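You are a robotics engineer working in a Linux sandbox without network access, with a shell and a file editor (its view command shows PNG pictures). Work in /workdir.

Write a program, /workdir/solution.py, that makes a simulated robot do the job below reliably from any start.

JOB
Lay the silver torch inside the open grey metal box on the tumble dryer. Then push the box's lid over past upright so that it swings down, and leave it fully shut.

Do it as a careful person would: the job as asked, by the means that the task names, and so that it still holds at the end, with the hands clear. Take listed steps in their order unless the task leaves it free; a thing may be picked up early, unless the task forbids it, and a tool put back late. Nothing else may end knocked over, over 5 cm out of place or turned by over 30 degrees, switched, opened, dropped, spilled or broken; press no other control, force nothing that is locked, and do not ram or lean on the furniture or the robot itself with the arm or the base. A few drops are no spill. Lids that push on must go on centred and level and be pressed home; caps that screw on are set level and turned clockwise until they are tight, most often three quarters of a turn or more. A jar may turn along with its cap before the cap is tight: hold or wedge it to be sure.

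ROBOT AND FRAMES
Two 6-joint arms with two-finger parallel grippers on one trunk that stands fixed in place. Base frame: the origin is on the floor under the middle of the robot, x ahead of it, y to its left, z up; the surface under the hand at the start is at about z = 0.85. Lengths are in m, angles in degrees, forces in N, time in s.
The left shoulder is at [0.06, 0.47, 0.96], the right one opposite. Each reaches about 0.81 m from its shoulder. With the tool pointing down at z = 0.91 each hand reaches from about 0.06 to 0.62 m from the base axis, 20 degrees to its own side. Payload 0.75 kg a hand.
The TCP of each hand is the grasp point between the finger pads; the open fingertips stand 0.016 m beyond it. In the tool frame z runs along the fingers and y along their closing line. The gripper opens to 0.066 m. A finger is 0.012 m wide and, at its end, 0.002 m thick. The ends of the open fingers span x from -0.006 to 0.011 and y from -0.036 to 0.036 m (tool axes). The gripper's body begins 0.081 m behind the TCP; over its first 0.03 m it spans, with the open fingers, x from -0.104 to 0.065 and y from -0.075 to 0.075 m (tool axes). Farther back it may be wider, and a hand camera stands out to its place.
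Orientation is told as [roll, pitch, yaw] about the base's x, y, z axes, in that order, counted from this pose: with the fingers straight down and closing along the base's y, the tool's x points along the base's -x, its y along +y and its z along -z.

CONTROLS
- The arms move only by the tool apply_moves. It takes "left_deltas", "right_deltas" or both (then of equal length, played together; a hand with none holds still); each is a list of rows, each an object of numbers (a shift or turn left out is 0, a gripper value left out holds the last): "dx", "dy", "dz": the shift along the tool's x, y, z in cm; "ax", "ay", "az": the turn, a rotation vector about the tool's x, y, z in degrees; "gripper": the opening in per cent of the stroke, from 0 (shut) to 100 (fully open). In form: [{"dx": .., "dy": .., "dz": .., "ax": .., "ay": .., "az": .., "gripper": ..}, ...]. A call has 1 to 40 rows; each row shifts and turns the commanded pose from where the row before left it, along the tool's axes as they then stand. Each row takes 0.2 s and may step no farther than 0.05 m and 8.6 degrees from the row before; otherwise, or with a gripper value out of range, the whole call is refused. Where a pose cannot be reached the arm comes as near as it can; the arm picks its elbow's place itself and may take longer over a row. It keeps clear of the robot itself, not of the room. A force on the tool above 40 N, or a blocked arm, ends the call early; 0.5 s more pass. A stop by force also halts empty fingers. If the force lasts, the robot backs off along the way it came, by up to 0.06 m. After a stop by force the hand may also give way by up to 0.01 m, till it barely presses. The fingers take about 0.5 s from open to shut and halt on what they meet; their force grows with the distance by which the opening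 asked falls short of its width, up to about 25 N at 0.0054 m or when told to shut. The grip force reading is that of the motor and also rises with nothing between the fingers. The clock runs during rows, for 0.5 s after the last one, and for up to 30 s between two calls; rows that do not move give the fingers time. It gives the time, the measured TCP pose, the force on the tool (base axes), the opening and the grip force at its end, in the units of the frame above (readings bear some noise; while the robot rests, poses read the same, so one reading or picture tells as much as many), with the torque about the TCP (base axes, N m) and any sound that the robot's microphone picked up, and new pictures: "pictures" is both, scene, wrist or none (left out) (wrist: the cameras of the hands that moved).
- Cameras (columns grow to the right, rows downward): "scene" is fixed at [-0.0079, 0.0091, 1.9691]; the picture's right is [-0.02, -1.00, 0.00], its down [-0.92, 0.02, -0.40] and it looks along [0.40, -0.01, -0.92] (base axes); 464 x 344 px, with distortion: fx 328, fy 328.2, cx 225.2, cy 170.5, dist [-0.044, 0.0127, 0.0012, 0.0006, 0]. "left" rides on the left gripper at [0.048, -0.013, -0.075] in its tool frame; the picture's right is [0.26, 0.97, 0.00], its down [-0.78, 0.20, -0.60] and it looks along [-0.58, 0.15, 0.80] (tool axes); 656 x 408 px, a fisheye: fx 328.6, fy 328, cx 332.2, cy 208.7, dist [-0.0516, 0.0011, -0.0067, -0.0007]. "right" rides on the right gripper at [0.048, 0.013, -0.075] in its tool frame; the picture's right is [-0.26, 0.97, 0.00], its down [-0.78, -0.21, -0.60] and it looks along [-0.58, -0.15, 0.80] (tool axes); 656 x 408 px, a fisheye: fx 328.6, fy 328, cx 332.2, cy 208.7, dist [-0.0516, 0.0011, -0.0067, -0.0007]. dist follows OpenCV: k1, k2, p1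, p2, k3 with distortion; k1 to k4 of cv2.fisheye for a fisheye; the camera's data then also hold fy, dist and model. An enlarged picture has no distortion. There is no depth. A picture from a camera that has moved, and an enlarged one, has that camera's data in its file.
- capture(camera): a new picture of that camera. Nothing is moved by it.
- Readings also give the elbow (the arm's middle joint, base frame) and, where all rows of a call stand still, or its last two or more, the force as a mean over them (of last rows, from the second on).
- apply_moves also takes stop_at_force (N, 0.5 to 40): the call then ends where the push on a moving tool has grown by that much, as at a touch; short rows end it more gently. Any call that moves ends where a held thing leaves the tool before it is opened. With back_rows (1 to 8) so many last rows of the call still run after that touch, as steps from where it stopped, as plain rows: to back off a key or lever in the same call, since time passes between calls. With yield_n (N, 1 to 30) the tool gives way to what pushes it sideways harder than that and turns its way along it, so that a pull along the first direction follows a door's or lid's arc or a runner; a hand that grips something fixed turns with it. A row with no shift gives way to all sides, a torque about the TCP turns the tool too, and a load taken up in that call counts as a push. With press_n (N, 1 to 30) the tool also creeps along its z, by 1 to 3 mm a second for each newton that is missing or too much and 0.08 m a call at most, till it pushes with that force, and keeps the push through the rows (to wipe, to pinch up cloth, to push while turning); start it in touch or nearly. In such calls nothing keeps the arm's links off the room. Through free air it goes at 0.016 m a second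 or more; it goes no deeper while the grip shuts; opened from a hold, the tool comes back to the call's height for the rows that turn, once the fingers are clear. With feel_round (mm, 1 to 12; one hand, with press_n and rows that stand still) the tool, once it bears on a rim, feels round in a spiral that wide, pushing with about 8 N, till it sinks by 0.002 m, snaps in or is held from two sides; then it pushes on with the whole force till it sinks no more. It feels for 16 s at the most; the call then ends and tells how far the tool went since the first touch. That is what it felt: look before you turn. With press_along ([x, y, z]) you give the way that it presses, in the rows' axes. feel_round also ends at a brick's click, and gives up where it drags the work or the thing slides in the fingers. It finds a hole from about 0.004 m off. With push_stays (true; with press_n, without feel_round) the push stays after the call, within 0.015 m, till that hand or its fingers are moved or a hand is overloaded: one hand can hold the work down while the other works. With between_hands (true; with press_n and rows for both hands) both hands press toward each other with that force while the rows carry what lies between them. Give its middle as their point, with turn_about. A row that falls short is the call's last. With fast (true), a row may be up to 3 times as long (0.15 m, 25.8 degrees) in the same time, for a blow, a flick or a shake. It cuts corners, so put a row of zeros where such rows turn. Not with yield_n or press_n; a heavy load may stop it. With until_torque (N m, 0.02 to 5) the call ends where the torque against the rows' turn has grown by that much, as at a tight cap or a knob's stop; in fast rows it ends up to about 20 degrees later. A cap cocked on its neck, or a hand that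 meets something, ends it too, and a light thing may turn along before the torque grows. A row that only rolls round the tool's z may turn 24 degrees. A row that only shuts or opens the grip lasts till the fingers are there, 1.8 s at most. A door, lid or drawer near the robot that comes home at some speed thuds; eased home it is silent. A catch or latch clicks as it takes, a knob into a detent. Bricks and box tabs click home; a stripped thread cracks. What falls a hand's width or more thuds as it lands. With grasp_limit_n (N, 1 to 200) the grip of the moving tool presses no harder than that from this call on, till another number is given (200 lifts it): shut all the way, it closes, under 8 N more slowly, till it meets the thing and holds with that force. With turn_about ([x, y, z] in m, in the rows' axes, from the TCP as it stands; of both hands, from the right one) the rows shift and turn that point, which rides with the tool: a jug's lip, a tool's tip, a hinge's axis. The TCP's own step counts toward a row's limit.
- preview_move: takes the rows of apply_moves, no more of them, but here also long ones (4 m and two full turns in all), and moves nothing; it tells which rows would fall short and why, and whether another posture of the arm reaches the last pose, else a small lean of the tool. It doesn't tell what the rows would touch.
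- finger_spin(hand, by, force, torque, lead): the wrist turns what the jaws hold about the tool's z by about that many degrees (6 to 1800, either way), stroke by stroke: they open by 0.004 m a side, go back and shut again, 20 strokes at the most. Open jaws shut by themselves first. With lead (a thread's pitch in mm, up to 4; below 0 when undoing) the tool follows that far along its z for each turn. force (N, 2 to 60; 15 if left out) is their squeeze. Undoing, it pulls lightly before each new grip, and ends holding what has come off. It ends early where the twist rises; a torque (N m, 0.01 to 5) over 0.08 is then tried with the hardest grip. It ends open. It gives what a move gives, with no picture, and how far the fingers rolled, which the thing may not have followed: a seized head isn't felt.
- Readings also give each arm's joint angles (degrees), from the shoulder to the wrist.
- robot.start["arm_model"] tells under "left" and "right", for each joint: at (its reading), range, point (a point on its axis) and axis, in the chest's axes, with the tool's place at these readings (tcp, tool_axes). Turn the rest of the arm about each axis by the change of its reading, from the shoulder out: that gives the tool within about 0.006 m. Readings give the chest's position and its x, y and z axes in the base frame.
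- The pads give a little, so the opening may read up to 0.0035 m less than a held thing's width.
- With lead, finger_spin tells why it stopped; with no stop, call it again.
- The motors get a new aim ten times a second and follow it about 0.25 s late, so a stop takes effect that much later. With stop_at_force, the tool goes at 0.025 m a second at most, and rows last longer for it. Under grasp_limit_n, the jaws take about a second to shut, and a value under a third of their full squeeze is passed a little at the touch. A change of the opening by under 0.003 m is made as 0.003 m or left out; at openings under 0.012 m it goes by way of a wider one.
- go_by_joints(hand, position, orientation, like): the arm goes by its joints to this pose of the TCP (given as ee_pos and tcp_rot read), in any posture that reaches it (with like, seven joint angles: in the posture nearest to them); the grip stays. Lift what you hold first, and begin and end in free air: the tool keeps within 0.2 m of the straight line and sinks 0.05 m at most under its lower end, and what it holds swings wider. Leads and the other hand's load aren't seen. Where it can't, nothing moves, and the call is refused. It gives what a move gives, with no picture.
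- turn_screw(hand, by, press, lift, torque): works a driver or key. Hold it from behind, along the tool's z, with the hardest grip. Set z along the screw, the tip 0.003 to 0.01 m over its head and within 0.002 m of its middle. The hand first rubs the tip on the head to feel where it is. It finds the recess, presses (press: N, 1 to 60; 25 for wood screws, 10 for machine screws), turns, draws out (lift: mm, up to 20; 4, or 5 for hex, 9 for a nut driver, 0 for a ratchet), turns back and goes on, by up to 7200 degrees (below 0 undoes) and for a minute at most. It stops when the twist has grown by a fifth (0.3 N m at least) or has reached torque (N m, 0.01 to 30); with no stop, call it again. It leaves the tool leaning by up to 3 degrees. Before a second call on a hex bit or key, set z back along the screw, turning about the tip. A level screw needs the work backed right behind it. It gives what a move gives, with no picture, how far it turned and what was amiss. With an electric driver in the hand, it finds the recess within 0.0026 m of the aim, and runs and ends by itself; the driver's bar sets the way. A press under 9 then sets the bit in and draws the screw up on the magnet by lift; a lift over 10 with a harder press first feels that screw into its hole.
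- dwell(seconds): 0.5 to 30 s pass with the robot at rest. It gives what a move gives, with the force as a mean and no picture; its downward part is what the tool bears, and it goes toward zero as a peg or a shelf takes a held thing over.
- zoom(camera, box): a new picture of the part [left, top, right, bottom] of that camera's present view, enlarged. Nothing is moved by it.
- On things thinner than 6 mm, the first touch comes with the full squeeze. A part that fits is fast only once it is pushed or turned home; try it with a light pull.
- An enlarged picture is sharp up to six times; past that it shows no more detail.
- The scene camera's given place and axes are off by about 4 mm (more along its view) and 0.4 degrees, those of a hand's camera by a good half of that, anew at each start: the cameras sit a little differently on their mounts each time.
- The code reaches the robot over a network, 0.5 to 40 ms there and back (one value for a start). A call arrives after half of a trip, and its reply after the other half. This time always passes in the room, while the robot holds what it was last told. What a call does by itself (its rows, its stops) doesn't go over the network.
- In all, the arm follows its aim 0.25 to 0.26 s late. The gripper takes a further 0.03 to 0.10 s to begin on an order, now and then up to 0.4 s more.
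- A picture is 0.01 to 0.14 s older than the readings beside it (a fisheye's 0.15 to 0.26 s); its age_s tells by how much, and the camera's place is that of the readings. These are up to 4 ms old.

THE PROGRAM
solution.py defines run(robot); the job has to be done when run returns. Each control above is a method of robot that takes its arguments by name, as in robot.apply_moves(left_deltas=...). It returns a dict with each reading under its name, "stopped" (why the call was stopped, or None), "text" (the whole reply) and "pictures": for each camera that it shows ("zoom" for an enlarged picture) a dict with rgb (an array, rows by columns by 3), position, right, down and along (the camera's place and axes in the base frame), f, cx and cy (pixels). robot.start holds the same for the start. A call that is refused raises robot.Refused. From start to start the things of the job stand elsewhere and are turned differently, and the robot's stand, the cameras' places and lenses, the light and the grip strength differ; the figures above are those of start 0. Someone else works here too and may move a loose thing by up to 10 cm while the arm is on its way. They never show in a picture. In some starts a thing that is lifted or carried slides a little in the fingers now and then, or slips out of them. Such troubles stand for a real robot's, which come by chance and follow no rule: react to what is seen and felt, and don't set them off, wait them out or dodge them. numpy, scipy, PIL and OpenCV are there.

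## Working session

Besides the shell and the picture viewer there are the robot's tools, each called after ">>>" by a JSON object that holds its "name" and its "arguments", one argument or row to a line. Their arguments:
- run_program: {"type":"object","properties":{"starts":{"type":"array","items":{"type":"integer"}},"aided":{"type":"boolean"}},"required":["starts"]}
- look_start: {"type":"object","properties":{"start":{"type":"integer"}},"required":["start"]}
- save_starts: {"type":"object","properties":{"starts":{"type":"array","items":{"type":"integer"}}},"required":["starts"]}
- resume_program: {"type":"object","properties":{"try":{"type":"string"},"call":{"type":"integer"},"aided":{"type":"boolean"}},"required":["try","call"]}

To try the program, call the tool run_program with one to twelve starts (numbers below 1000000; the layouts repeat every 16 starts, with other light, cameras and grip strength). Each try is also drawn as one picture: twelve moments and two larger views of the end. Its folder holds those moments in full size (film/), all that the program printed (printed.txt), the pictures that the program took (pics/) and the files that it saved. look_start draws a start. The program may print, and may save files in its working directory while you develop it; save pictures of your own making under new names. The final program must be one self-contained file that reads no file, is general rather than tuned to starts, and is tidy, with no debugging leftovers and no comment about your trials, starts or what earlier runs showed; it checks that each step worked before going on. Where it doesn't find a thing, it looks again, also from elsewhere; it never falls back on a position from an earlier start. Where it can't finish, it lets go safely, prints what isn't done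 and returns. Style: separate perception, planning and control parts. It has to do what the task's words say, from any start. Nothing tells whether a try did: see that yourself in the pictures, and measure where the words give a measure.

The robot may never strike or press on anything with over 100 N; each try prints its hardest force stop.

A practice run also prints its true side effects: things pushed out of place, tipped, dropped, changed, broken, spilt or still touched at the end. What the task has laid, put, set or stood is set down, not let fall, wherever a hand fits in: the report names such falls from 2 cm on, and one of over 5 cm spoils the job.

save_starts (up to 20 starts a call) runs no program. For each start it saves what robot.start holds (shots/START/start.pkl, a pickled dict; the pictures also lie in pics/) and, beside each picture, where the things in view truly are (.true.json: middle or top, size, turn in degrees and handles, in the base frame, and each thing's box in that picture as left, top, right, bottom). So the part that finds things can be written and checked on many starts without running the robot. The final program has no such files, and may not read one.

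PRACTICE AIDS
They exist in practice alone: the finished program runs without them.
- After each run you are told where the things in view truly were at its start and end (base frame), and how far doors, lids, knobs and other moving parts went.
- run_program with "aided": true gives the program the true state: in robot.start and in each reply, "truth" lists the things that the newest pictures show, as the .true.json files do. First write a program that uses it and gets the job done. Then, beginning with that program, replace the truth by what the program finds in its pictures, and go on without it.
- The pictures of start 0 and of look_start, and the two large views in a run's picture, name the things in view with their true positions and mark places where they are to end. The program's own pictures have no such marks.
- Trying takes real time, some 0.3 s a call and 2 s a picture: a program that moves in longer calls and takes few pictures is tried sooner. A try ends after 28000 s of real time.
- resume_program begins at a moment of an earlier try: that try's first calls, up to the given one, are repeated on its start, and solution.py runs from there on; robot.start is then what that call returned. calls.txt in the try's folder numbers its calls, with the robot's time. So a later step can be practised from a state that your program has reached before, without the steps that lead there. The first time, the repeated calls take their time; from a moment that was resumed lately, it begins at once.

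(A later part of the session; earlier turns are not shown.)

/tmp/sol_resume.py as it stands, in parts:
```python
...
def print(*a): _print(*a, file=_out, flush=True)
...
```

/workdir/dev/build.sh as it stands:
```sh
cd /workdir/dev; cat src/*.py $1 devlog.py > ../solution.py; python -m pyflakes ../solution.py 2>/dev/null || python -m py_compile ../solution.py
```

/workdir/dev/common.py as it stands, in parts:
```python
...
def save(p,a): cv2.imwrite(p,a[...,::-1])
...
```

>>> {"name": "run_program", "arguments": {
  "starts": [1000,1001,1002,1003,1004,1005,1006,1007,1008,1009],
  "aided": false
}}

```text
start 1000: the program ran to its end; ended at 184 s after 85 calls; force stops 0; side effects: none; picture: runs/018_start1000/film.png
truly, at the start (base frame, m): torch middle [0.396, 0.131, 0.872], turned -129.0 degrees; cash box top [0.495, -0.059, 0.854], turned 180.0 degrees; cash box lid middle [0.495, -0.189, 0.984], turned to 105.0 degrees (shut 0.0, open 105.0); washing machine program dial middle [0.346, -0.545, 0.776], turned to -0.0 degrees (shut 0.0, open 315.0); pink towel middle [0.438, 0.845, 1.173], its own corners [[0.458, 0.708, 1.055], [0.45, 0.962, 1.061], [0.433, 0.972, 1.056], [0.426, 0.723, 1.061]], 14% lying open; washing machine soap drawer middle [0.437, -0.364, 0.77], slid to 0.0 (shut 0.0, open 0.2); tumble dryer water tank middle [0.408, 0.298, 0.768], slid to 0.0 (shut 0.0, open 0.2)
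truly, at the end (base frame, m): torch middle [0.516, -0.078, 0.876], turned -25.0 degrees; cash box lid middle [0.495, -0.057, 0.926], turned to -0.0 degrees (shut 0.0, open 105.0); washing machine program dial middle [0.346, -0.545, 0.776], turned to -0.0 degrees (shut 0.0, open 315.0); washing machine soap drawer middle [0.437, -0.364, 0.77], slid to 0.0 (shut 0.0, open 0.2); tumble dryer water tank middle [0.408, 0.298, 0.768], slid to 0.0 (shut 0.0, open 0.2)
truly, parts that move: cash box lid turns from 0 (shut) to 105 (open) degrees: 105 at the start, -0 to 105 on the way, -0 at the end; washing machine program dial turns from 0 (shut) to 315 (open) degrees: -0 at the start, -0 to -0 on the way, -0 at the end; washing machine soap drawer slides from 0 (shut) to 200 (open) mm: 0 at the start, 0 to 0 on the way, 0 at the end; tumble dryer water tank slides from 0 (shut) to 200 (open) mm: 0 at the start, 0 to 0 on the way, 0 at the end; tumble dryer power button slides from 0 (shut) to 2 (open) mm: -0 at the start, -0 to -0 on the way, -0 at the end; tumble dryer program dial turns from 0 (shut) to 315 (open) degrees: -0 at the start, -0 to -0 on the way, -0 at the end; tumble dryer start button slides from 0 (shut) to 2 (open) mm: -0 at the start, -0 to -0 on the way, -0 at the end; peg jaw turns from 0 (shut) to 14 (open) degrees: -0 at the start, -0 to -0 on the way, -0 at the end
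Looking again, as the hand's camera does not show the torch where it was.
The torch is in the box and the lid is shut.

start 1001: the program ran to its end; ended at 185 s after 91 calls; force stops 0; side effects: none; picture: runs/018_start1001/film.png
truly, at the start (base frame, m): torch middle [0.351, 0.249, 0.872], turned -87.0 degrees; cash box top [0.445, -0.059, 0.854], turned 180.0 degrees; cash box lid middle [0.445, -0.189, 0.984], turned to 105.0 degrees (shut 0.0, open 105.0); pink towel middle [0.388, 0.845, 1.173], its own corners [[0.408, 0.708, 1.055], [0.4, 0.962, 1.061], [0.383, 0.972, 1.056], [0.376, 0.723, 1.061]], 14% lying open; washing machine program dial middle [0.296, -0.545, 0.776], turned to -0.0 degrees (shut 0.0, open 315.0); washing machine soap drawer middle [0.387, -0.364, 0.77], slid to 0.0 (shut 0.0, open 0.2); tumble dryer water tank middle [0.358, 0.298, 0.768], slid to 0.0 (shut 0.0, open 0.2); clothes peg middle [0.548, 0.298, 0.855], turned -45.0 degrees; peg jaw middle [0.555, 0.3, 0.855], turned to -0.0 degrees (shut 0.0, open 14.0); laundry liquid bottle middle [0.693, -0.432, 0.97], turned -91.0 degrees; starch bottle middle [0.69, -0.524, 0.97], turned -77.0 degrees
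truly, at the end (base frame, m): torch middle [0.435, -0.073, 0.87], turned -15.0 degrees; cash box lid middle [0.445, -0.053, 0.926], turned to -0.0 degrees (shut 0.0, open 105.0); washing machine program dial middle [0.296, -0.545, 0.776], turned to -0.0 degrees (shut 0.0, open 315.0); washing machine soap drawer middle [0.387, -0.364, 0.77], slid to 0.0 (shut 0.0, open 0.2); tumble dryer water tank middle [0.358, 0.298, 0.768], slid to 0.0 (shut 0.0, open 0.2); clothes peg middle [0.548, 0.298, 0.855], turned -45.0 degrees; peg jaw middle [0.555, 0.3, 0.855], turned to -0.0 degrees (shut 0.0, open 14.0); laundry liquid bottle middle [0.693, -0.432, 0.97], turned -91.0 degrees
truly, parts that move: cash box lid turns from 0 (shut) to 105 (open) degrees: 105 at the start, -0 to 105 on the way, -0 at the end; washing machine program dial turns from 0 (shut) to 315 (open) degrees: -0 at the start, -0 to -0 on the way, -0 at the end; washing machine soap drawer slides from 0 (shut) to 200 (open) mm: 0 at the start, 0 to 0 on the way, 0 at the end; tumble dryer water tank slides from 0 (shut) to 200 (open) mm: 0 at the start, 0 to 0 on the way, 0 at the end; peg jaw turns from 0 (shut) to 14 (open) degrees: -0 at the start, -0 to -0 on the way, -0 at the end; tumble dryer power button slides from 0 (shut) to 2 (open) mm: -0 at the start, -0 to -0 on the way, -0 at the end; tumble dryer program dial turns from 0 (shut) to 315 (open) degrees: -0 at the start, -0 to -0 on the way, -0 at the end; tumble dryer start button slides from 0 (shut) to 2 (open) mm: -0 at the start, -0 to -0 on the way, -0 at the end
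Looking again, as the torch is not between the fingers.
The torch is in the box and the lid is shut.

start 1002: the program ran to its end; ended at 134 s after 64 calls; force stops 0; side effects: none; picture: runs/018_start1002/film.png
truly, at the start (base frame, m): torch middle [0.354, 0.204, 0.872], turned -68.0 degrees; cash box top [0.445, -0.059, 0.854], turned 180.0 degrees; cash box lid middle [0.445, -0.189, 0.984], turned to 105.0 degrees (shut 0.0, open 105.0); pink towel middle [0.388, 0.845, 1.173], its own corners [[0.408, 0.708, 1.055], [0.4, 0.962, 1.061], [0.383, 0.972, 1.056], [0.376, 0.723, 1.061]], 14% lying open; washing machine program dial middle [0.296, -0.545, 0.776], turned to -0.0 degrees (shut 0.0, open 315.0); washing machine soap drawer middle [0.387, -0.364, 0.77], slid to 0.0 (shut 0.0, open 0.2); tumble dryer water tank middle [0.358, 0.298, 0.768], slid to 0.0 (shut 0.0, open 0.2); laundry liquid bottle middle [0.693, -0.432, 0.97], turned -91.0 degrees; starch bottle middle [0.69, -0.524, 0.97], turned -77.0 degrees
truly, at the end (base frame, m): torch middle [0.454, -0.067, 0.876], turned -15.0 degrees; cash box lid middle [0.445, -0.054, 0.926], turned to -0.0 degrees (shut 0.0, open 105.0); washing machine program dial middle [0.296, -0.545, 0.776], turned to -0.0 degrees (shut 0.0, open 315.0); washing machine soap drawer middle [0.387, -0.364, 0.77], slid to 0.0 (shut 0.0, open 0.2); clothes peg middle [0.548, 0.298, 0.855], turned -45.0 degrees; tumble dryer water tank middle [0.358, 0.298, 0.768], slid to 0.0 (shut 0.0, open 0.2); peg jaw middle [0.555, 0.3, 0.855], turned to -0.0 degrees (shut 0.0, open 14.0)
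truly, parts that move: cash box lid turns from 0 (shut) to 105 (open) degrees: 105 at the start, -0 to 105 on the way, -0 at the end; washing machine program dial turns from 0 (shut) to 315 (open) degrees: -0 at the start, -0 to -0 on the way, -0 at the end; washing machine soap drawer slides from 0 (shut) to 200 (open) mm: 0 at the start, 0 to 0 on the way, 0 at the end; tumble dryer water tank slides from 0 (shut) to 200 (open) mm: 0 at the start, 0 to 0 on the way, 0 at the end; tumble dryer program dial turns from 0 (shut) to 315 (open) degrees: -0 at the start, -0 to -0 on the way, -0 at the end; tumble dryer power button slides from 0 (shut) to 2 (open) mm: -0 at the start, -0 to -0 on the way, -0 at the end; tumble dryer start button slides from 0 (shut) to 2 (open) mm: -0 at the start, -0 to -0 on the way, -0 at the end; peg jaw turns from 0 (shut) to 14 (open) degrees: -0 at the start, -0 to -0 on the way, -0 at the end
The torch is in the box and the lid is shut.

start 1003: the program ran to its end; ended at 114 s after 63 calls; force stops 0; side effects: none; picture: runs/018_start1003/film.png
truly, at the start (base frame, m): torch middle [0.469, 0.108, 0.872], turned 174.0 degrees; cash box top [0.545, -0.059, 0.854], turned 180.0 degrees; cash box lid middle [0.545, -0.189, 0.984], turned to 105.0 degrees (shut 0.0, open 105.0); washing machine program dial middle [0.396, -0.545, 0.776], turned to -0.0 degrees (shut 0.0, open 315.0); pink towel middle [0.488, 0.845, 1.173], its own corners [[0.508, 0.708, 1.055], [0.5, 0.962, 1.061], [0.483, 0.972, 1.056], [0.476, 0.723, 1.061]], 14% lying open; washing machine soap drawer middle [0.487, -0.364, 0.77], slid to 0.0 (shut 0.0, open 0.2)
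truly, at the end (base frame, m): torch middle [0.551, -0.073, 0.876], turned 146.0 degrees; cash box lid middle [0.545, -0.057, 0.926], turned to -0.0 degrees (shut 0.0, open 105.0); washing machine program dial middle [0.396, -0.545, 0.776], turned to -0.0 degrees (shut 0.0, open 315.0); washing machine soap drawer middle [0.487, -0.364, 0.77], slid to 0.0 (shut 0.0, open 0.2)
truly, parts that move: cash box lid turns from 0 (shut) to 105 (open) degrees: 105 at the start, -0 to 105 on the way, -0 at the end; washing machine program dial turns from 0 (shut) to 315 (open) degrees: -0 at the start, -0 to -0 on the way, -0 at the end; washing machine soap drawer slides from 0 (shut) to 200 (open) mm: 0 at the start, 0 to 0 on the way, 0 at the end; tumble dryer power button slides from 0 (shut) to 2 (open) mm: -0 at the start, -0 to -0 on the way, -0 at the end; tumble dryer program dial turns from 0 (shut) to 315 (open) degrees: -0 at the start, -0 to -0 on the way, -0 at the end; tumble dryer start button slides from 0 (shut) to 2 (open) mm: -0 at the start, -0 to -0 on the way, -0 at the end; peg jaw turns from 0 (shut) to 14 (open) degrees: -0 at the start, -0 to -0 on the way, -0 at the end; peg jaw turns from 0 (shut) to 14 (open) degrees: -0 at the start, -0 to -0 on the way, -0 at the end
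The torch is in the box and the lid is shut.

start 1004: the program ran to its end; ended at 123 s after 61 calls; force stops 0; side effects: none; picture: runs/018_start1004/film.png
truly, at the start (base frame, m): torch middle [0.454, 0.158, 0.872], turned -43.0 degrees; cash box top [0.495, -0.009, 0.854], turned 180.0 degrees; cash box lid middle [0.495, -0.139, 0.984], turned to 105.0 degrees (shut 0.0, open 105.0); washing machine program dial middle [0.346, -0.495, 0.776], turned to -0.0 degrees (shut 0.0, open 315.0); tumble dryer water tank middle [0.408, 0.348, 0.768], slid to 0.0 (shut 0.0, open 0.2); washing machine soap drawer middle [0.437, -0.314, 0.77], slid to 0.0 (shut 0.0, open 0.2); clothes peg middle [0.598, 0.348, 0.855], turned -45.0 degrees; peg jaw middle [0.605, 0.35, 0.855], turned to -0.0 degrees (shut 0.0, open 14.0); pink towel middle [0.438, 0.895, 1.173], its own corners [[0.458, 0.758, 1.055], [0.45, 1.012, 1.061], [0.433, 1.022, 1.056], [0.426, 0.773, 1.061]], 14% lying open
truly, at the end (base frame, m): torch middle [0.492, -0.016, 0.876], turned -20.0 degrees; cash box lid middle [0.496, -0.007, 0.926], turned to -0.0 degrees (shut 0.0, open 105.0); washing machine program dial middle [0.346, -0.495, 0.776], turned to -0.0 degrees (shut 0.0, open 315.0); clothes peg middle [0.598, 0.348, 0.855], turned -45.0 degrees; peg jaw middle [0.605, 0.35, 0.855], turned to -0.0 degrees (shut 0.0, open 14.0); washing machine soap drawer middle [0.437, -0.314, 0.77], slid to 0.0 (shut 0.0, open 0.2)
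truly, parts that move: cash box lid turns from 0 (shut) to 105 (open) degrees: 105 at the start, -0 to 105 on the way, -0 at the end; washing machine program dial turns from 0 (shut) to 315 (open) degrees: -0 at the start, -0 to -0 on the way, -0 at the end; tumble dryer water tank slides from 0 (shut) to 200 (open) mm: 0 at the start, 0 to 0 on the way, 0 at the end; washing machine soap drawer slides from 0 (shut) to 200 (open) mm: 0 at the start, 0 to 0 on the way, 0 at the end; peg jaw turns from 0 (shut) to 14 (open) degrees: -0 at the start, -0 to -0 on the way, -0 at the end; tumble dryer power button slides from 0 (shut) to 2 (open) mm: -0 at the start, -0 to -0 on the way, -0 at the end; tumble dryer program dial turns from 0 (shut) to 315 (open) degrees: -0 at the start, -0 to -0 on the way, -0 at the end; tumble dryer start button slides from 0 (shut) to 2 (open) mm: -0 at the start, -0 to -0 on the way, -0 at the end
The torch is in the box and the lid is shut.

start 1005: the program ran to its end; ended at 125 s after 63 calls; force stops 0; side effects: none; picture: runs/018_start1005/film.png
truly, at the start (base frame, m): torch middle [0.407, 0.235, 0.872], turned 14.0 degrees; cash box top [0.495, 0.041, 0.854], turned 180.0 degrees; cash box lid middle [0.495, -0.089, 0.984], turned to 105.0 degrees (shut 0.0, open 105.0); washing machine program dial middle [0.346, -0.445, 0.776], turned to -0.0 degrees (shut 0.0, open 315.0); tumble dryer water tank middle [0.408, 0.398, 0.768], slid to 0.0 (shut 0.0, open 0.2); clothes peg middle [0.598, 0.398, 0.855], turned -45.0 degrees; peg jaw middle [0.605, 0.4, 0.855], turned to -0.0 degrees (shut 0.0, open 14.0)
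truly, at the end (base frame, m): torch middle [0.503, 0.044, 0.876], turned -1.0 degrees; cash box lid middle [0.495, 0.044, 0.926], turned to -0.0 degrees (shut 0.0, open 105.0); washing machine program dial middle [0.346, -0.445, 0.776], turned to -0.0 degrees (shut 0.0, open 315.0); tumble dryer water tank middle [0.408, 0.398, 0.768], slid to 0.0 (shut 0.0, open 0.2); clothes peg middle [0.598, 0.398, 0.855], turned -45.0 degrees; peg jaw middle [0.605, 0.4, 0.855], turned to -0.0 degrees (shut 0.0, open 14.0)
truly, parts that move: cash box lid turns from 0 (shut) to 105 (open) degrees: 105 at the start, -0 to 105 on the way, -0 at the end; washing machine program dial turns from 0 (shut) to 315 (open) degrees: -0 at the start, -0 to -0 on the way, -0 at the end; tumble dryer water tank slides from 0 (shut) to 200 (open) mm: 0 at the start, 0 to 0 on the way, 0 at the end; peg jaw turns from 0 (shut) to 14 (open) degrees: -0 at the start, -0 to -0 on the way, -0 at the end; tumble dryer power button slides from 0 (shut) to 2 (open) mm: -0 at the start, -0 to -0 on the way, -0 at the end; tumble dryer program dial turns from 0 (shut) to 315 (open) degrees: -0 at the start, -0 to -0 on the way, -0 at the end; tumble dryer start button slides from 0 (shut) to 2 (open) mm: -0 at the start, -0 to -0 on the way, -0 at the end; peg jaw turns from 0 (shut) to 14 (open) degrees: -0 at the start, -0 to -0 on the way, -0 at the end
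The torch is in the box and the lid is shut.

start 1006: the program ran to its end; ended at 123 s after 62 calls; force stops 0; side effects: none; picture: runs/018_start1006/film.png
truly, at the start (base frame, m): torch middle [0.487, 0.137, 0.872], turned 18.0 degrees; cash box top [0.544, -0.014, 0.854], turned 179.0 degrees; cash box lid middle [0.543, -0.144, 0.984], turned to 105.0 degrees (shut 0.0, open 105.0); washing machine program dial middle [0.396, -0.495, 0.776], turned to -0.0 degrees (shut 0.0, open 315.0); tumble dryer water tank middle [0.458, 0.348, 0.768], slid to 0.0 (shut 0.0, open 0.2)
truly, at the end (base frame, m): torch middle [0.529, -0.021, 0.876], turned 148.0 degrees; cash box lid middle [0.544, -0.013, 0.926], turned to -0.0 degrees (shut 0.0, open 105.0); washing machine program dial middle [0.396, -0.495, 0.776], turned to -0.0 degrees (shut 0.0, open 315.0)
truly, parts that move: cash box lid turns from 0 (shut) to 105 (open) degrees: 105 at the start, -0 to 105 on the way, -0 at the end; washing machine program dial turns from 0 (shut) to 315 (open) degrees: -0 at the start, -0 to -0 on the way, -0 at the end; tumble dryer water tank slides from 0 (shut) to 200 (open) mm: 0 at the start, 0 to 0 on the way, 0 at the end; tumble dryer power button slides from 0 (shut) to 2 (open) mm: -0 at the start, -0 to -0 on the way, -0 at the end; tumble dryer program dial turns from 0 (shut) to 315 (open) degrees: -0 at the start, -0 to -0 on the way, -0 at the end; tumble dryer start button slides from 0 (shut) to 2 (open) mm: -0 at the start, -0 to -0 on the way, -0 at the end; peg jaw turns from 0 (shut) to 14 (open) degrees: -0 at the start, -0 to -0 on the way, -0 at the end; peg jaw turns from 0 (shut) to 14 (open) degrees: -0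 at the start, -0 to -0 on the way, -0 at the end
The torch is in the box and the lid is shut.

start 1007: the program ran to its end; ended at 158 s after 79 calls; force stops 0; side effects: torch was dropped, not set down; torch was let fall 11 cm into its place; picture: runs/018_start1007/film.png
truly, at the start (base frame, m): torch middle [0.48, 0.125, 0.872], turned 176.0 degrees; cash box top [0.545, -0.059, 0.854], turned 180.0 degrees; cash box lid middle [0.545, -0.189, 0.984], turned to 105.0 degrees (shut 0.0, open 105.0); washing machine program dial middle [0.396, -0.545, 0.776], turned to -0.0 degrees (shut 0.0, open 315.0); pink towel middle [0.488, 0.845, 1.173], its own corners [[0.508, 0.708, 1.055], [0.5, 0.962, 1.061], [0.483, 0.972, 1.056], [0.476, 0.723, 1.061]], 14% lying open; washing machine soap drawer middle [0.487, -0.364, 0.77], slid to 0.0 (shut 0.0, open 0.2)
truly, at the end (base frame, m): torch middle [0.526, -0.113, 0.872], turned -179.0 degrees; cash box lid middle [0.545, -0.057, 0.926], turned to -0.0 degrees (shut 0.0, open 105.0); washing machine program dial middle [0.396, -0.545, 0.776], turned to -0.0 degrees (shut 0.0, open 315.0); washing machine soap drawer middle [0.487, -0.364, 0.77], slid to 0.0 (shut 0.0, open 0.2); tumble dryer water tank middle [0.458, 0.298, 0.768], slid to 0.0 (shut 0.0, open 0.2)
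truly, parts that move: cash box lid turns from 0 (shut) to 105 (open) degrees: 105 at the start, -0 to 105 on the way, -0 at the end; washing machine program dial turns from 0 (shut) to 315 (open) degrees: -0 at the start, -0 to -0 on the way, -0 at the end; washing machine soap drawer slides from 0 (shut) to 200 (open) mm: 0 at the start, 0 to 0 on the way, 0 at the end; tumble dryer power button slides from 0 (shut) to 2 (open) mm: -0 at the start, -0 to -0 on the way, -0 at the end; tumble dryer program dial turns from 0 (shut) to 315 (open) degrees: -0 at the start, -0 to -0 on the way, -0 at the end; tumble dryer start button slides from 0 (shut) to 2 (open) mm: -0 at the start, -0 to -0 on the way, -0 at the end; peg jaw turns from 0 (shut) to 14 (open) degrees: -0 at the start, -0 to -0 on the way, -0 at the end; peg jaw turns from 0 (shut) to 14 (open) degrees: -0 at the start, -0 to -0 on the way, -0 at the end
Looking again, as the torch is not between the fingers.
Looking again, as the torch is not between the fingers.
Not done: the torch fell into the box and could not be laid afresh.

start 1008: the program ran to its end; ended at 111 s after 59 calls; force stops 0; side effects: cash box was pushed out of place; picture: runs/018_start1008/film.png
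truly, at the start (base frame, m): torch middle [0.375, 0.19, 0.872], turned 84.0 degrees; cash box top [0.445, -0.059, 0.854], turned 180.0 degrees; cash box lid middle [0.445, -0.189, 0.984], turned to 105.0 degrees (shut 0.0, open 105.0); pink towel middle [0.388, 0.845, 1.173], its own corners [[0.408, 0.708, 1.055], [0.4, 0.962, 1.061], [0.383, 0.972, 1.056], [0.376, 0.723, 1.061]], 14% lying open; washing machine program dial middle [0.296, -0.545, 0.776], turned to -0.0 degrees (shut 0.0, open 315.0); washing machine soap drawer middle [0.387, -0.364, 0.77], slid to 0.0 (shut 0.0, open 0.2); tumble dryer water tank middle [0.358, 0.298, 0.768], slid to 0.0 (shut 0.0, open 0.2); clothes peg middle [0.548, 0.298, 0.855], turned -45.0 degrees; peg jaw middle [0.555, 0.3, 0.855], turned to -0.0 degrees (shut 0.0, open 14.0); laundry liquid bottle middle [0.693, -0.432, 0.97], turned -91.0 degrees; starch bottle middle [0.69, -0.524, 0.97], turned -77.0 degrees
truly, at the end (base frame, m): torch middle [0.351, 0.117, 0.872], turned 75.0 degrees; cash box top [0.437, -0.166, 0.871], turned 180.0 degrees; cash box lid middle [0.437, -0.346, 0.908], turned to 105.0 degrees (shut 0.0, open 105.0); pink towel middle [0.388, 0.845, 1.173], its own corners [[0.408, 0.708, 1.055], [0.4, 0.962, 1.061], [0.383, 0.972, 1.056], [0.376, 0.723, 1.061]], 14% lying open; washing machine program dial middle [0.296, -0.545, 0.776], turned to -0.0 degrees (shut 0.0, open 315.0); washing machine soap drawer middle [0.387, -0.364, 0.77], slid to 0.0 (shut 0.0, open 0.2); tumble dryer water tank middle [0.358, 0.298, 0.768], slid to 0.0 (shut 0.0, open 0.2); clothes peg middle [0.548, 0.298, 0.855], turned -45.0 degrees; cash box middle [0.437, -0.178, 0.89], turned 180.0 degrees; peg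 jaw middle [0.555, 0.3, 0.855], turned to -0.0 degrees (shut 0.0, open 14.0); laundry liquid bottle middle [0.693, -0.432, 0.97], turned -91.0 degrees; starch bottle middle [0.69, -0.524, 0.97], turned -77.0 degrees
truly, parts that move: cash box lid turns from 0 (shut) to 105 (open) degrees: 105 at the start, 105 to 105 on the way, 105 at the end; washing machine program dial turns from 0 (shut) to 315 (open) degrees: -0 at the start, -0 to -0 on the way, -0 at the end; washing machine soap drawer slides from 0 (shut) to 200 (open) mm: 0 at the start, 0 to 0 on the way, 0 at the end; tumble dryer water tank slides from 0 (shut) to 200 (open) mm: 0 at the start, 0 to 0 on the way, 0 at the end; peg jaw turns from 0 (shut) to 14 (open) degrees: -0 at the start, -0 to -0 on the way, -0 at the end; tumble dryer power button slides from 0 (shut) to 2 (open) mm: -0 at the start, -0 to -0 on the way, -0 at the end; tumble dryer program dial turns from 0 (shut) to 315 (open) degrees: -0 at the start, -0 to -0 on the way, -0 at the end; tumble dryer start button slides from 0 (shut) to 2 (open) mm: -0 at the start, -0 to -0 on the way, -0 at the end
Stopped, as no open box is to be seen.
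Not done: the torch is not laid in the box; the lid is not shut.

start 1009: the program ran to its end; ended at 139 s after 64 calls; force stops 0; side effects: none; picture: runs/018_start1009/film.png
truly, at the start (base frame, m): torch middle [0.383, 0.326, 0.872], turned -139.0 degrees; cash box top [0.445, -0.009, 0.854], turned 180.0 degrees; cash box lid middle [0.445, -0.139, 0.984], turned to 105.0 degrees (shut 0.0, open 105.0); washing machine program dial middle [0.296, -0.495, 0.776], turned to -0.0 degrees (shut 0.0, open 315.0); clothes peg middle [0.548, 0.348, 0.855], turned -45.0 degrees; tumble dryer water tank middle [0.358, 0.348, 0.768], slid to 0.0 (shut 0.0, open 0.2); peg jaw middle [0.555, 0.35, 0.855], turned to -0.0 degrees (shut 0.0, open 14.0); washing machine soap drawer middle [0.387, -0.314, 0.77], slid to 0.0 (shut 0.0, open 0.2); pink towel middle [0.388, 0.895, 1.173], its own corners [[0.408, 0.758, 1.055], [0.4, 1.012, 1.061], [0.383, 1.022, 1.056], [0.376, 0.773, 1.061]], 14% lying open; starch bottle middle [0.69, -0.474, 0.97], turned -77.0 degrees; clothes peg middle [0.592, 0.329, 0.855], turned -70.0 degrees; peg jaw middle [0.6, 0.328, 0.855], turned to -0.0 degrees (shut 0.0, open 14.0)
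truly, at the end (base frame, m): torch middle [0.455, -0.002, 0.876], turned -1.0 degrees; cash box lid middle [0.445, -0.001, 0.926], turned to -0.0 degrees (shut 0.0, open 105.0); washing machine program dial middle [0.296, -0.495, 0.776], turned to -0.0 degrees (shut 0.0, open 315.0); tumble dryer water tank middle [0.358, 0.348, 0.768], slid to 0.0 (shut 0.0, open 0.2); clothes peg middle [0.548, 0.348, 0.855], turned -45.0 degrees; peg jaw middle [0.555, 0.35, 0.855], turned to -0.0 degrees (shut 0.0, open 14.0); washing machine soap drawer middle [0.387, -0.314, 0.77], slid to 0.0 (shut 0.0, open 0.2); clothes peg middle [0.592, 0.329, 0.855], turned -70.0 degrees; peg jaw middle [0.6, 0.328, 0.855], turned to -0.0 degrees (shut 0.0, open 14.0); starch bottle middle [0.69, -0.474, 0.97], turned -77.0 degrees
truly, parts that move: cash box lid turns from 0 (shut) to 105 (open) degrees: 105 at the start, -0 to 105 on the way, -0 at the end; washing machine program dial turns from 0 (shut) to 315 (open) degrees: -0 at the start, -0 to -0 on the way, -0 at the end; tumble dryer water tank slides from 0 (shut) to 200 (open) mm: 0 at the start, 0 to 0 on the way, 0 at the end; peg jaw turns from 0 (shut) to 14 (open) degrees: -0 at the start, -0 to -0 on the way, -0 at the end; washing machine soap drawer slides from 0 (shut) to 200 (open) mm: 0 at the start, 0 to 0 on the way, 0 at the end; peg jaw turns from 0 (shut) to 14 (open) degrees: -0 at the start, -0 to -0 on the way, -0 at the end; tumble dryer power button slides from 0 (shut) to 2 (open) mm: -0 at the start, -0 to -0 on the way, -0 at the end; tumble dryer program dial turns from 0 (shut) to 315 (open) degrees: -0 at the start, -0 to -0 on the way, -0 at the end
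The torch is in the box and the lid is shut.
```

View /workdir/runs/018_start1008/film.png

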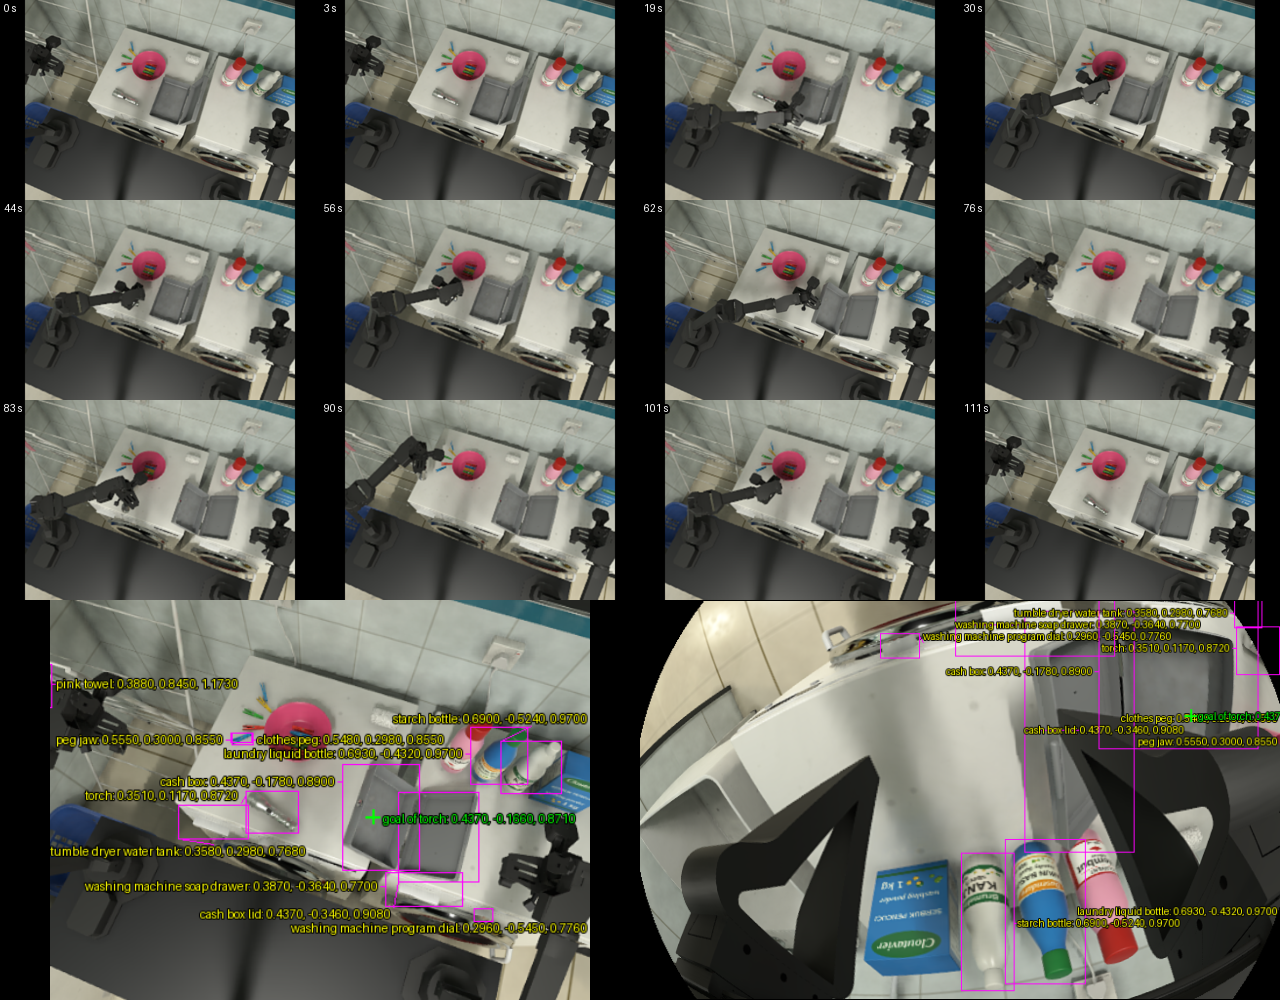

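View /workdir/runs/018_start1007/film.png

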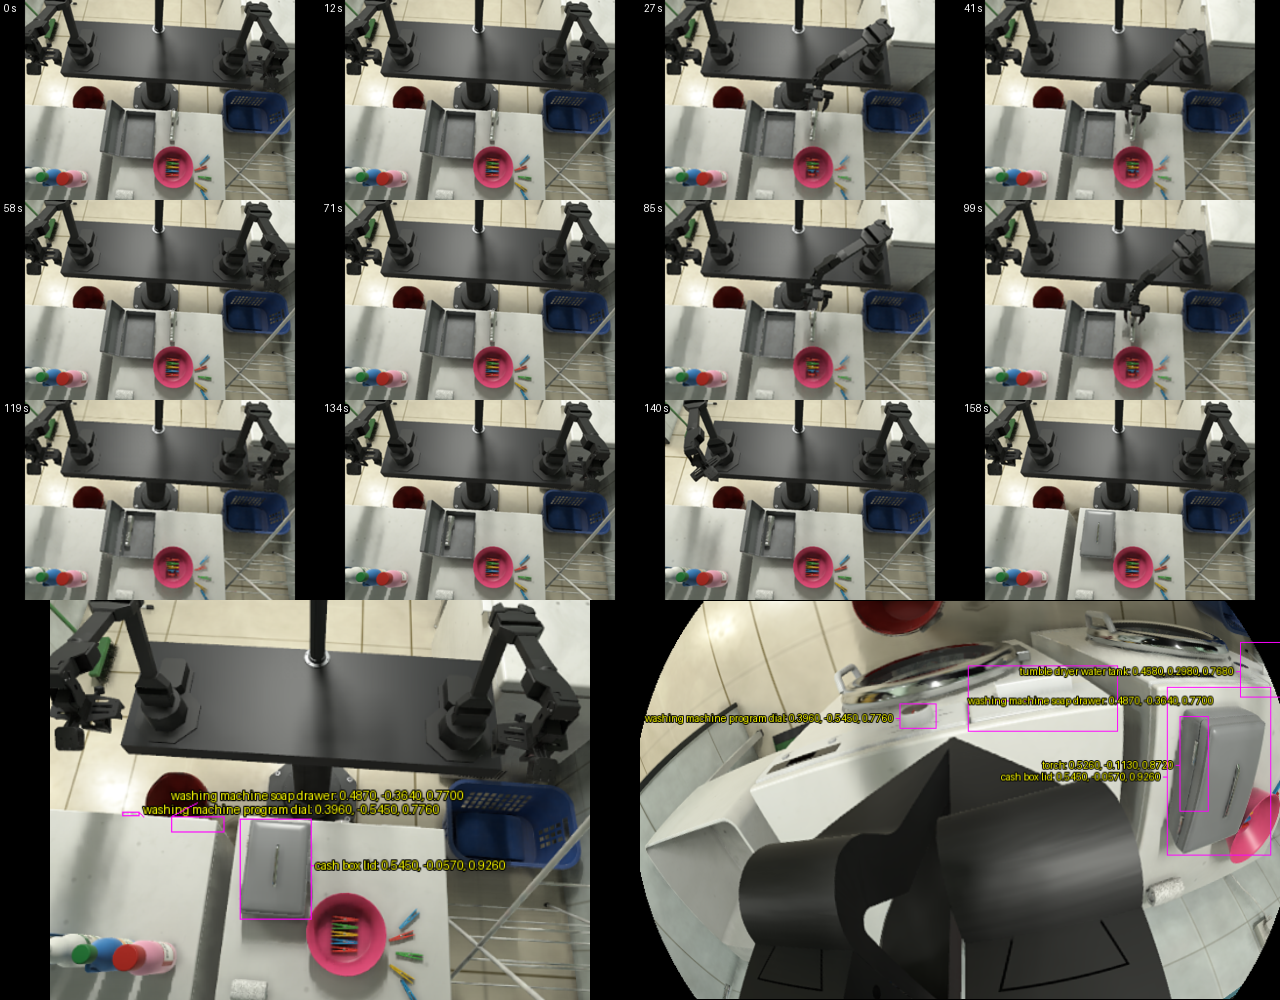

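```bash
cd /workdir/runs; paste <(cut -c1-40 018_start1008/calls.txt) <(cut -c1-40 018_start1007/calls.txt) | head -80; ls 018_start1008/pics 018_start1008/film | head -80
```

```text
1 0.1 s capture	1 0.1 s capture
2 2.1 s zoom	2 2.3 s zoom
3 2.6 s capture	3 2.9 s capture
4 7.0 s zoom	4 7.0 s zoom
5 12.7 s capture	5 11.8 s capture
6 19.2 s apply_moves	6 18.4 s apply_moves
7 19.3 s capture	7 18.5 s capture
8 21.0 s apply_moves	8 20.1 s apply_moves
9 21.1 s capture	9 20.1 s capture
10 23.2 s apply_moves	10 21.5 s apply_moves
11 30.0 s apply_moves	11 26.9 s apply_moves
12 30.1 s capture	12 27.0 s capture
13 32.3 s zoom	13 29.4 s zoom
14 35.0 s apply_moves	14 31.4 s apply_moves
15 35.0 s capture	15 31.4 s capture
16 38.6 s apply_moves	16 35.1 s apply_moves
17 38.6 s capture	17 35.2 s capture
18 43.9 s apply_moves	18 40.9 s apply_moves
19 45.5 s apply_moves	19 42.4 s apply_moves
20 46.4 s apply_moves	20 43.8 s apply_moves
21 47.3 s apply_moves	21 44.5 s apply_moves
22 48.3 s apply_moves	22 44.6 s capture
23 49.6 s apply_moves	23 45.8 s apply_moves
24 50.3 s apply_moves	24 48.0 s apply_moves
25 50.4 s capture	25 50.4 s apply_moves
26 54.3 s apply_moves	26 51.6 s apply_moves
27 56.4 s apply_moves	27 55.9 s apply_moves
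28 61.7 s apply_moves	28 57.5 s apply_moves
29 61.7 s capture	29 57.5 s capture
30 63.4 s zoom	30 59.6 s zoom
31 63.8 s zoom	31 60.1 s capture
32 64.8 s zoom	32 60.1 s zoom
33 65.2 s zoom	33 65.3 s zoom
34 66.9 s zoom	34 70.7 s capture
35 67.4 s zoom	35 77.2 s apply_moves
36 68.0 s zoom	36 77.2 s capture
37 68.5 s zoom	37 78.8 s apply_moves
38 69.5 s zoom	38 78.8 s capture
39 75.8 s apply_moves	39 80.2 s apply_moves
40 75.8 s capture	40 85.4 s apply_moves
41 77.5 s zoom	41 85.4 s capture
42 77.9 s capture	42 87.8 s zoom
43 79.5 s zoom	43 89.8 s apply_moves
44 83.0 s apply_moves	44 89.8 s capture
45 83.0 s capture	45 93.3 s apply_moves
46 84.6 s zoom	46 93.3 s capture
47 85.1 s capture	47 98.9 s apply_moves
48 86.2 s zoom	48 100.6 s apply_moves
49 89.6 s apply_moves	49 101.5 s apply_moves
50 89.6 s capture	50 102.5 s apply_moves
51 91.0 s zoom	51 103.8 s apply_moves
52 91.6 s capture	52 104.6 s apply_moves
53 93.0 s zoom	53 104.6 s capture
54 100.7 s apply_moves	54 105.8 s apply_moves
55 102.4 s apply_moves	55 107.8 s apply_moves
56 103.7 s apply_moves	56 111.3 s apply_moves
57 105.3 s apply_moves	57 113.0 s apply_moves
58 109.8 s apply_moves	58 118.6 s apply_moves
59 111.1 s apply_moves	59 120.3 s apply_moves
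	60 120.4 s capture
	61 122.4 s zoom
	62 123.0 s capture
	63 123.0 s zoom
	64 128.6 s zoom
	65 134.1 s capture
	66 136.6 s apply_moves
	67 139.5 s apply_moves
	68 139.6 s capture
	69 139.6 s zoom
	70 139.8 s capture
	71 142.5 s zoom
	72 143.9 s apply_moves
	73 146.5 s apply_moves
	74 150.5 s apply_moves
	75 151.8 s apply_moves
	76 155.2 s apply_moves
	77 158.1 s apply_moves
	78 158.1 s capture
	79 158.2 s zoom
018_start1008/film:
00_0s.png
01_3s.png
02_19s.png
03_30s.png
04_44s.png
05_56s.png
06_62s.png
07_76s.png
08_83s.png
09_90s.png
10_101s.png
11_111s.png

018_start1008/pics:
000_left.json
000_left.png
000_right.json
000_right.png
000_scene.json
000_scene.png
001_scene.json
001_scene.png
002_zoom.json
002_zoom.png
003_scene.json
003_scene.png
004_zoom.json
004_zoom.png
005_scene.json
005_scene.png
008_left.json
008_left.png
010_left.json
010_left.png
014_scene.json
014_scene.png
015_zoom.json
015_zoom.png
017_left.json
017_left.png
020_left.json
020_left.png
030_left.json
030_left.png
036_scene.json
036_scene.png
037_zoom.json
037_zoom.png
038_zoom.json
038_zoom.png
039_zoom.json
039_zoom.png
040_zoom.json
040_zoom.png
041_zoom.json
041_zoom.png
043_zoom.json
043_zoom.png
044_zoom.json
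044_zoom.png
045_zoom.json
045_zoom.png
046_zoom.json
046_zoom.png
049_scene.json
049_scene.png
050_zoom.json
050_zoom.png
051_left.json
051_left.png
052_zoom.json
052_zoom.png
055_scene.json
055_scene.png
056_zoom.json
056_zoom.png
057_left.json
057_left.png
058_zoom.json
```

```bash
cd /workdir/runs/018_start1008; python - <<'E'
from PIL import Image
fs=['pics/017_left.png','pics/020_left.png','pics/030_left.png','pics/051_left.png']
ims=[Image.open(f).convert('RGB') for f in fs]
W,H=ims[0].size
o=Image.new('RGB',(2*W,2*H))
for i,m in enumerate(ims): o.paste(m,((i%2)*W,(i//2)*H))
o.save('/tmp/a.png')
a=[Image.open(f).convert('RGB') for f in ['film/04_44s.png','film/05_56s.png','film/06_62s.png','pics/036_scene.png']]
print([m.size for m in a])
o=Image.new('RGB',(1400,1040))
for i,m in enumerate(a):
    w,h=m.size
    o.paste(m.crop((int(w*.15),int(h*.2),int(w*.8),int(h*.85))).resize((700,520),Image.LANCZOS),((i%2)*700,(i//2)*520))
o.save('/tmp/b.png')
E
cat pics/030_left.json | head -40
```

```text
[(640, 400), (640, 400), (640, 400), (464, 344)]
{"position": [0.3787, 0.0987, 0.9169], "right": [-0.9787, -0.1758, -0.106], "down": [-0.1788, 0.4763, 0.8609], "along": [-0.1008, 0.8615, -0.4977], "f": 328.6, "cx": 332.2, "cy": 208.7, "fy": 328.0, "dist": [-0.0516, 0.0011, -0.0067, -0.0007], "model": "fisheye", "age_s": 0.228}
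```

View /tmp/a.png

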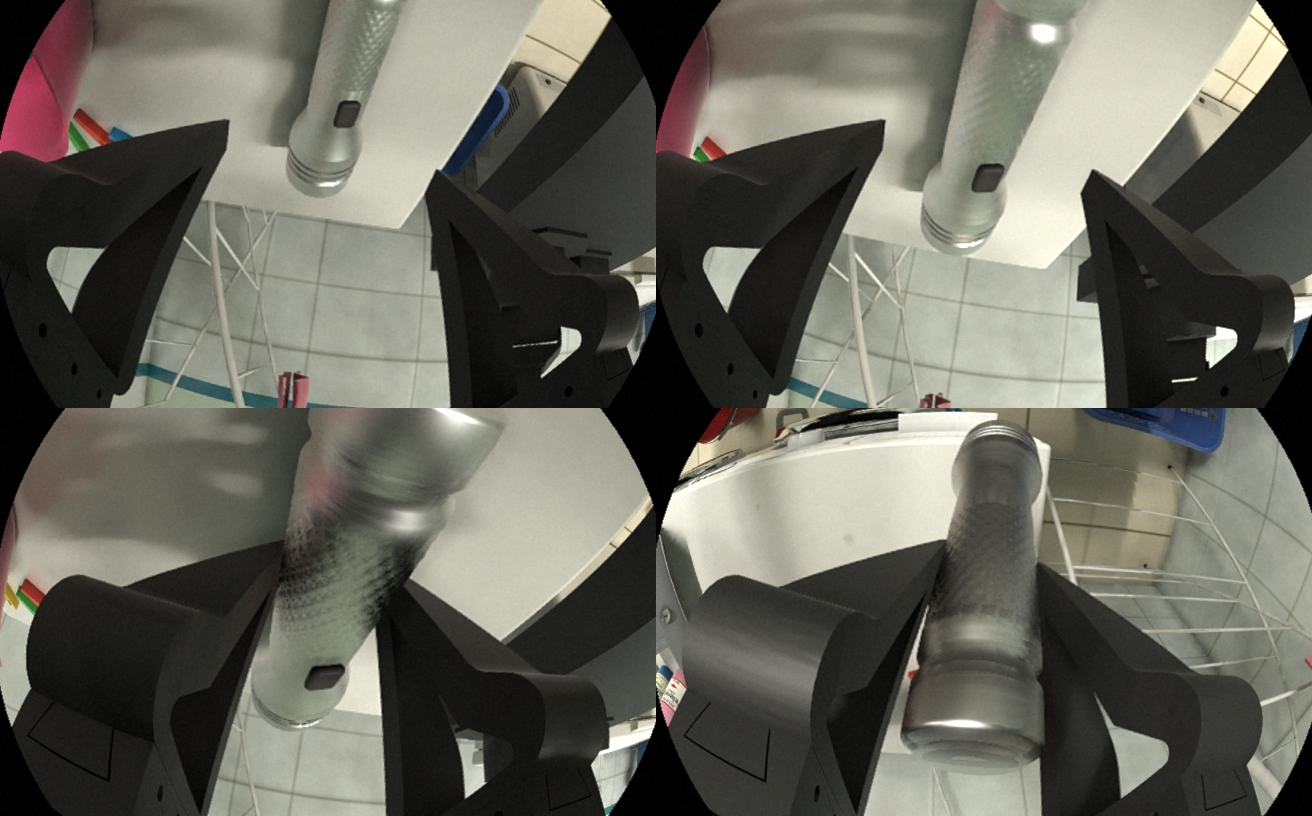

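View /tmp/b.png

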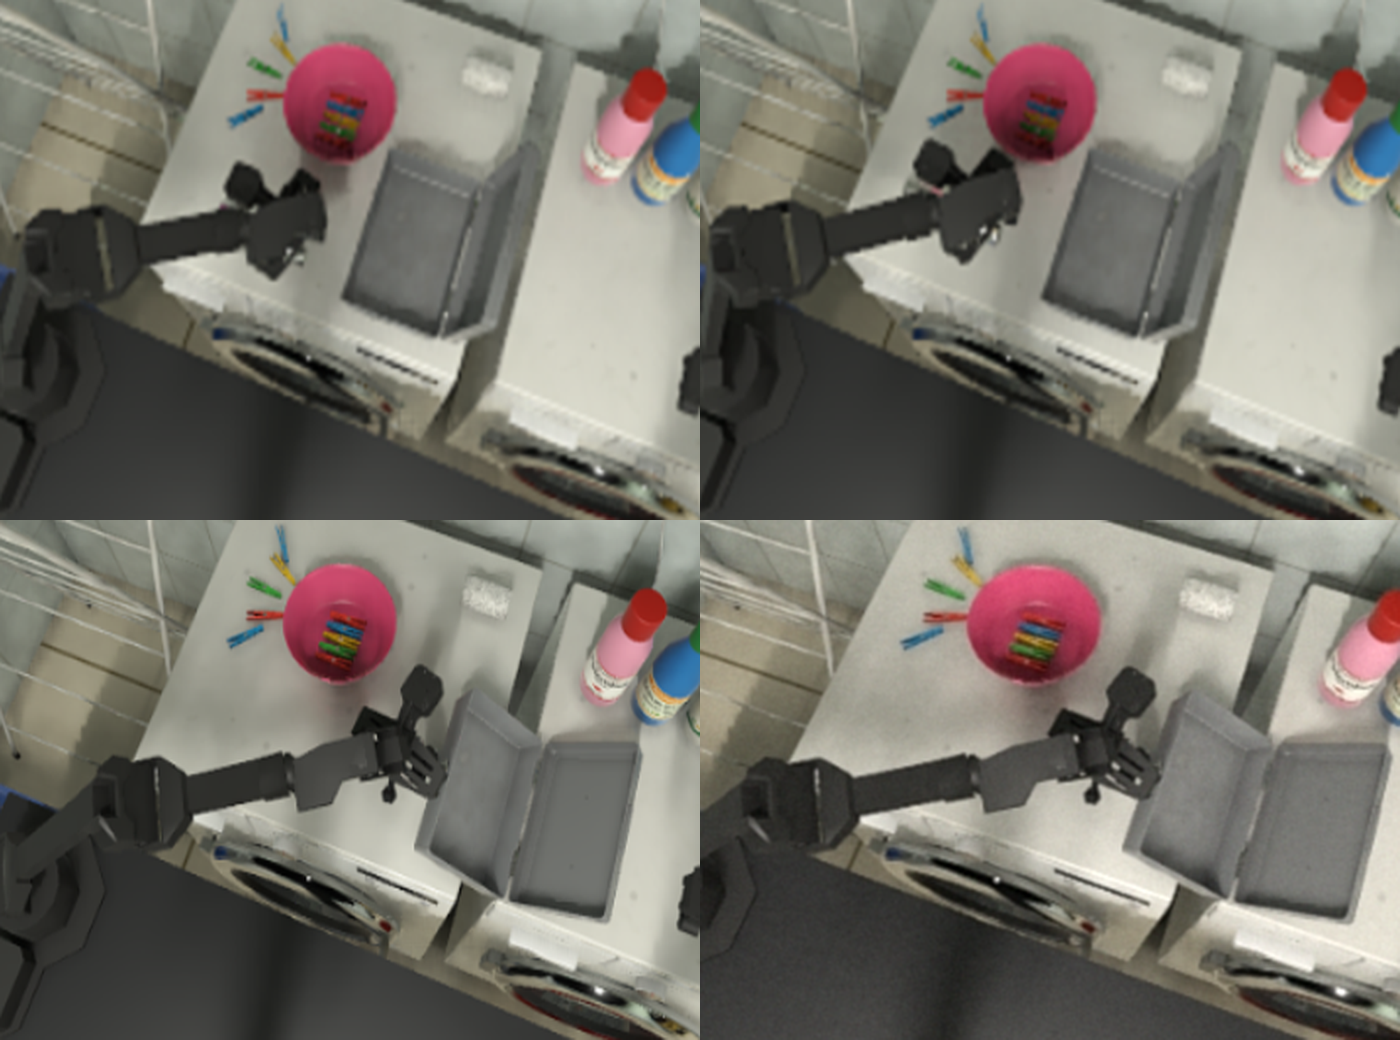

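```bash
cd /workdir; cp solution.py dev/final_018.py; bash dev/build.sh; tail -3 solution.py
```

```text
    spy = _state['spy'] = _Spy(robot)
    try: _run(spy)
    finally: _pk.dump(spy.log, open('log.pkl', 'wb'))
```

>>> {"name": "run_program", "arguments": {
  "starts": [1008],
  "aided": true
}}

```text
start 1008: the program ran to its end; ended at 123 s after 64 calls; force stops 0; side effects: none; picture: runs/019_start1008/film.png
truly, at the start (base frame, m): torch middle [0.375, 0.19, 0.872], turned 84.0 degrees; cash box top [0.445, -0.059, 0.854], turned 180.0 degrees; cash box lid middle [0.445, -0.189, 0.984], turned to 105.0 degrees (shut 0.0, open 105.0); pink towel middle [0.388, 0.845, 1.173], its own corners [[0.408, 0.708, 1.055], [0.4, 0.962, 1.061], [0.383, 0.972, 1.056], [0.376, 0.723, 1.061]], 14% lying open; washing machine program dial middle [0.296, -0.545, 0.776], turned to -0.0 degrees (shut 0.0, open 315.0); washing machine soap drawer middle [0.387, -0.364, 0.77], slid to 0.0 (shut 0.0, open 0.2); tumble dryer water tank middle [0.358, 0.298, 0.768], slid to 0.0 (shut 0.0, open 0.2); clothes peg middle [0.548, 0.298, 0.855], turned -45.0 degrees; peg jaw middle [0.555, 0.3, 0.855], turned to -0.0 degrees (shut 0.0, open 14.0); laundry liquid bottle middle [0.693, -0.432, 0.97], turned -91.0 degrees; starch bottle middle [0.69, -0.524, 0.97], turned -77.0 degrees
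truly, at the end (base frame, m): torch middle [0.47, -0.079, 0.876], turned -23.0 degrees; cash box lid middle [0.447, -0.061, 0.926], turned to -0.0 degrees (shut 0.0, open 105.0); pink towel middle [0.388, 0.845, 1.173], its own corners [[0.408, 0.708, 1.055], [0.4, 0.962, 1.061], [0.383, 0.972, 1.056], [0.376, 0.723, 1.061]], 14% lying open; washing machine program dial middle [0.296, -0.545, 0.776], turned to -0.0 degrees (shut 0.0, open 315.0); washing machine soap drawer middle [0.387, -0.364, 0.77], slid to 0.0 (shut 0.0, open 0.2); tumble dryer water tank middle [0.358, 0.298, 0.768], slid to 0.0 (shut 0.0, open 0.2); clothes peg middle [0.548, 0.298, 0.855], turned -45.0 degrees; peg jaw middle [0.555, 0.3, 0.855], turned to -0.0 degrees (shut 0.0, open 14.0); laundry liquid bottle middle [0.693, -0.432, 0.97], turned -91.0 degrees
truly, parts that move: cash box lid turns from 0 (shut) to 105 (open) degrees: 105 at the start, -0 to 105 on the way, -0 at the end; washing machine program dial turns from 0 (shut) to 315 (open) degrees: -0 at the start, -0 to -0 on the way, -0 at the end; washing machine soap drawer slides from 0 (shut) to 200 (open) mm: 0 at the start, 0 to 0 on the way, 0 at the end; tumble dryer water tank slides from 0 (shut) to 200 (open) mm: 0 at the start, 0 to 0 on the way, 0 at the end; peg jaw turns from 0 (shut) to 14 (open) degrees: -0 at the start, -0 to -0 on the way, -0 at the end; tumble dryer power button slides from 0 (shut) to 2 (open) mm: -0 at the start, -0 to -0 on the way, -0 at the end; tumble dryer program dial turns from 0 (shut) to 315 (open) degrees: -0 at the start, -0 to -0 on the way, -0 at the end; tumble dryer start button slides from 0 (shut) to 2 (open) mm: -0 at the start, -0 to -0 on the way, -0 at the end
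```

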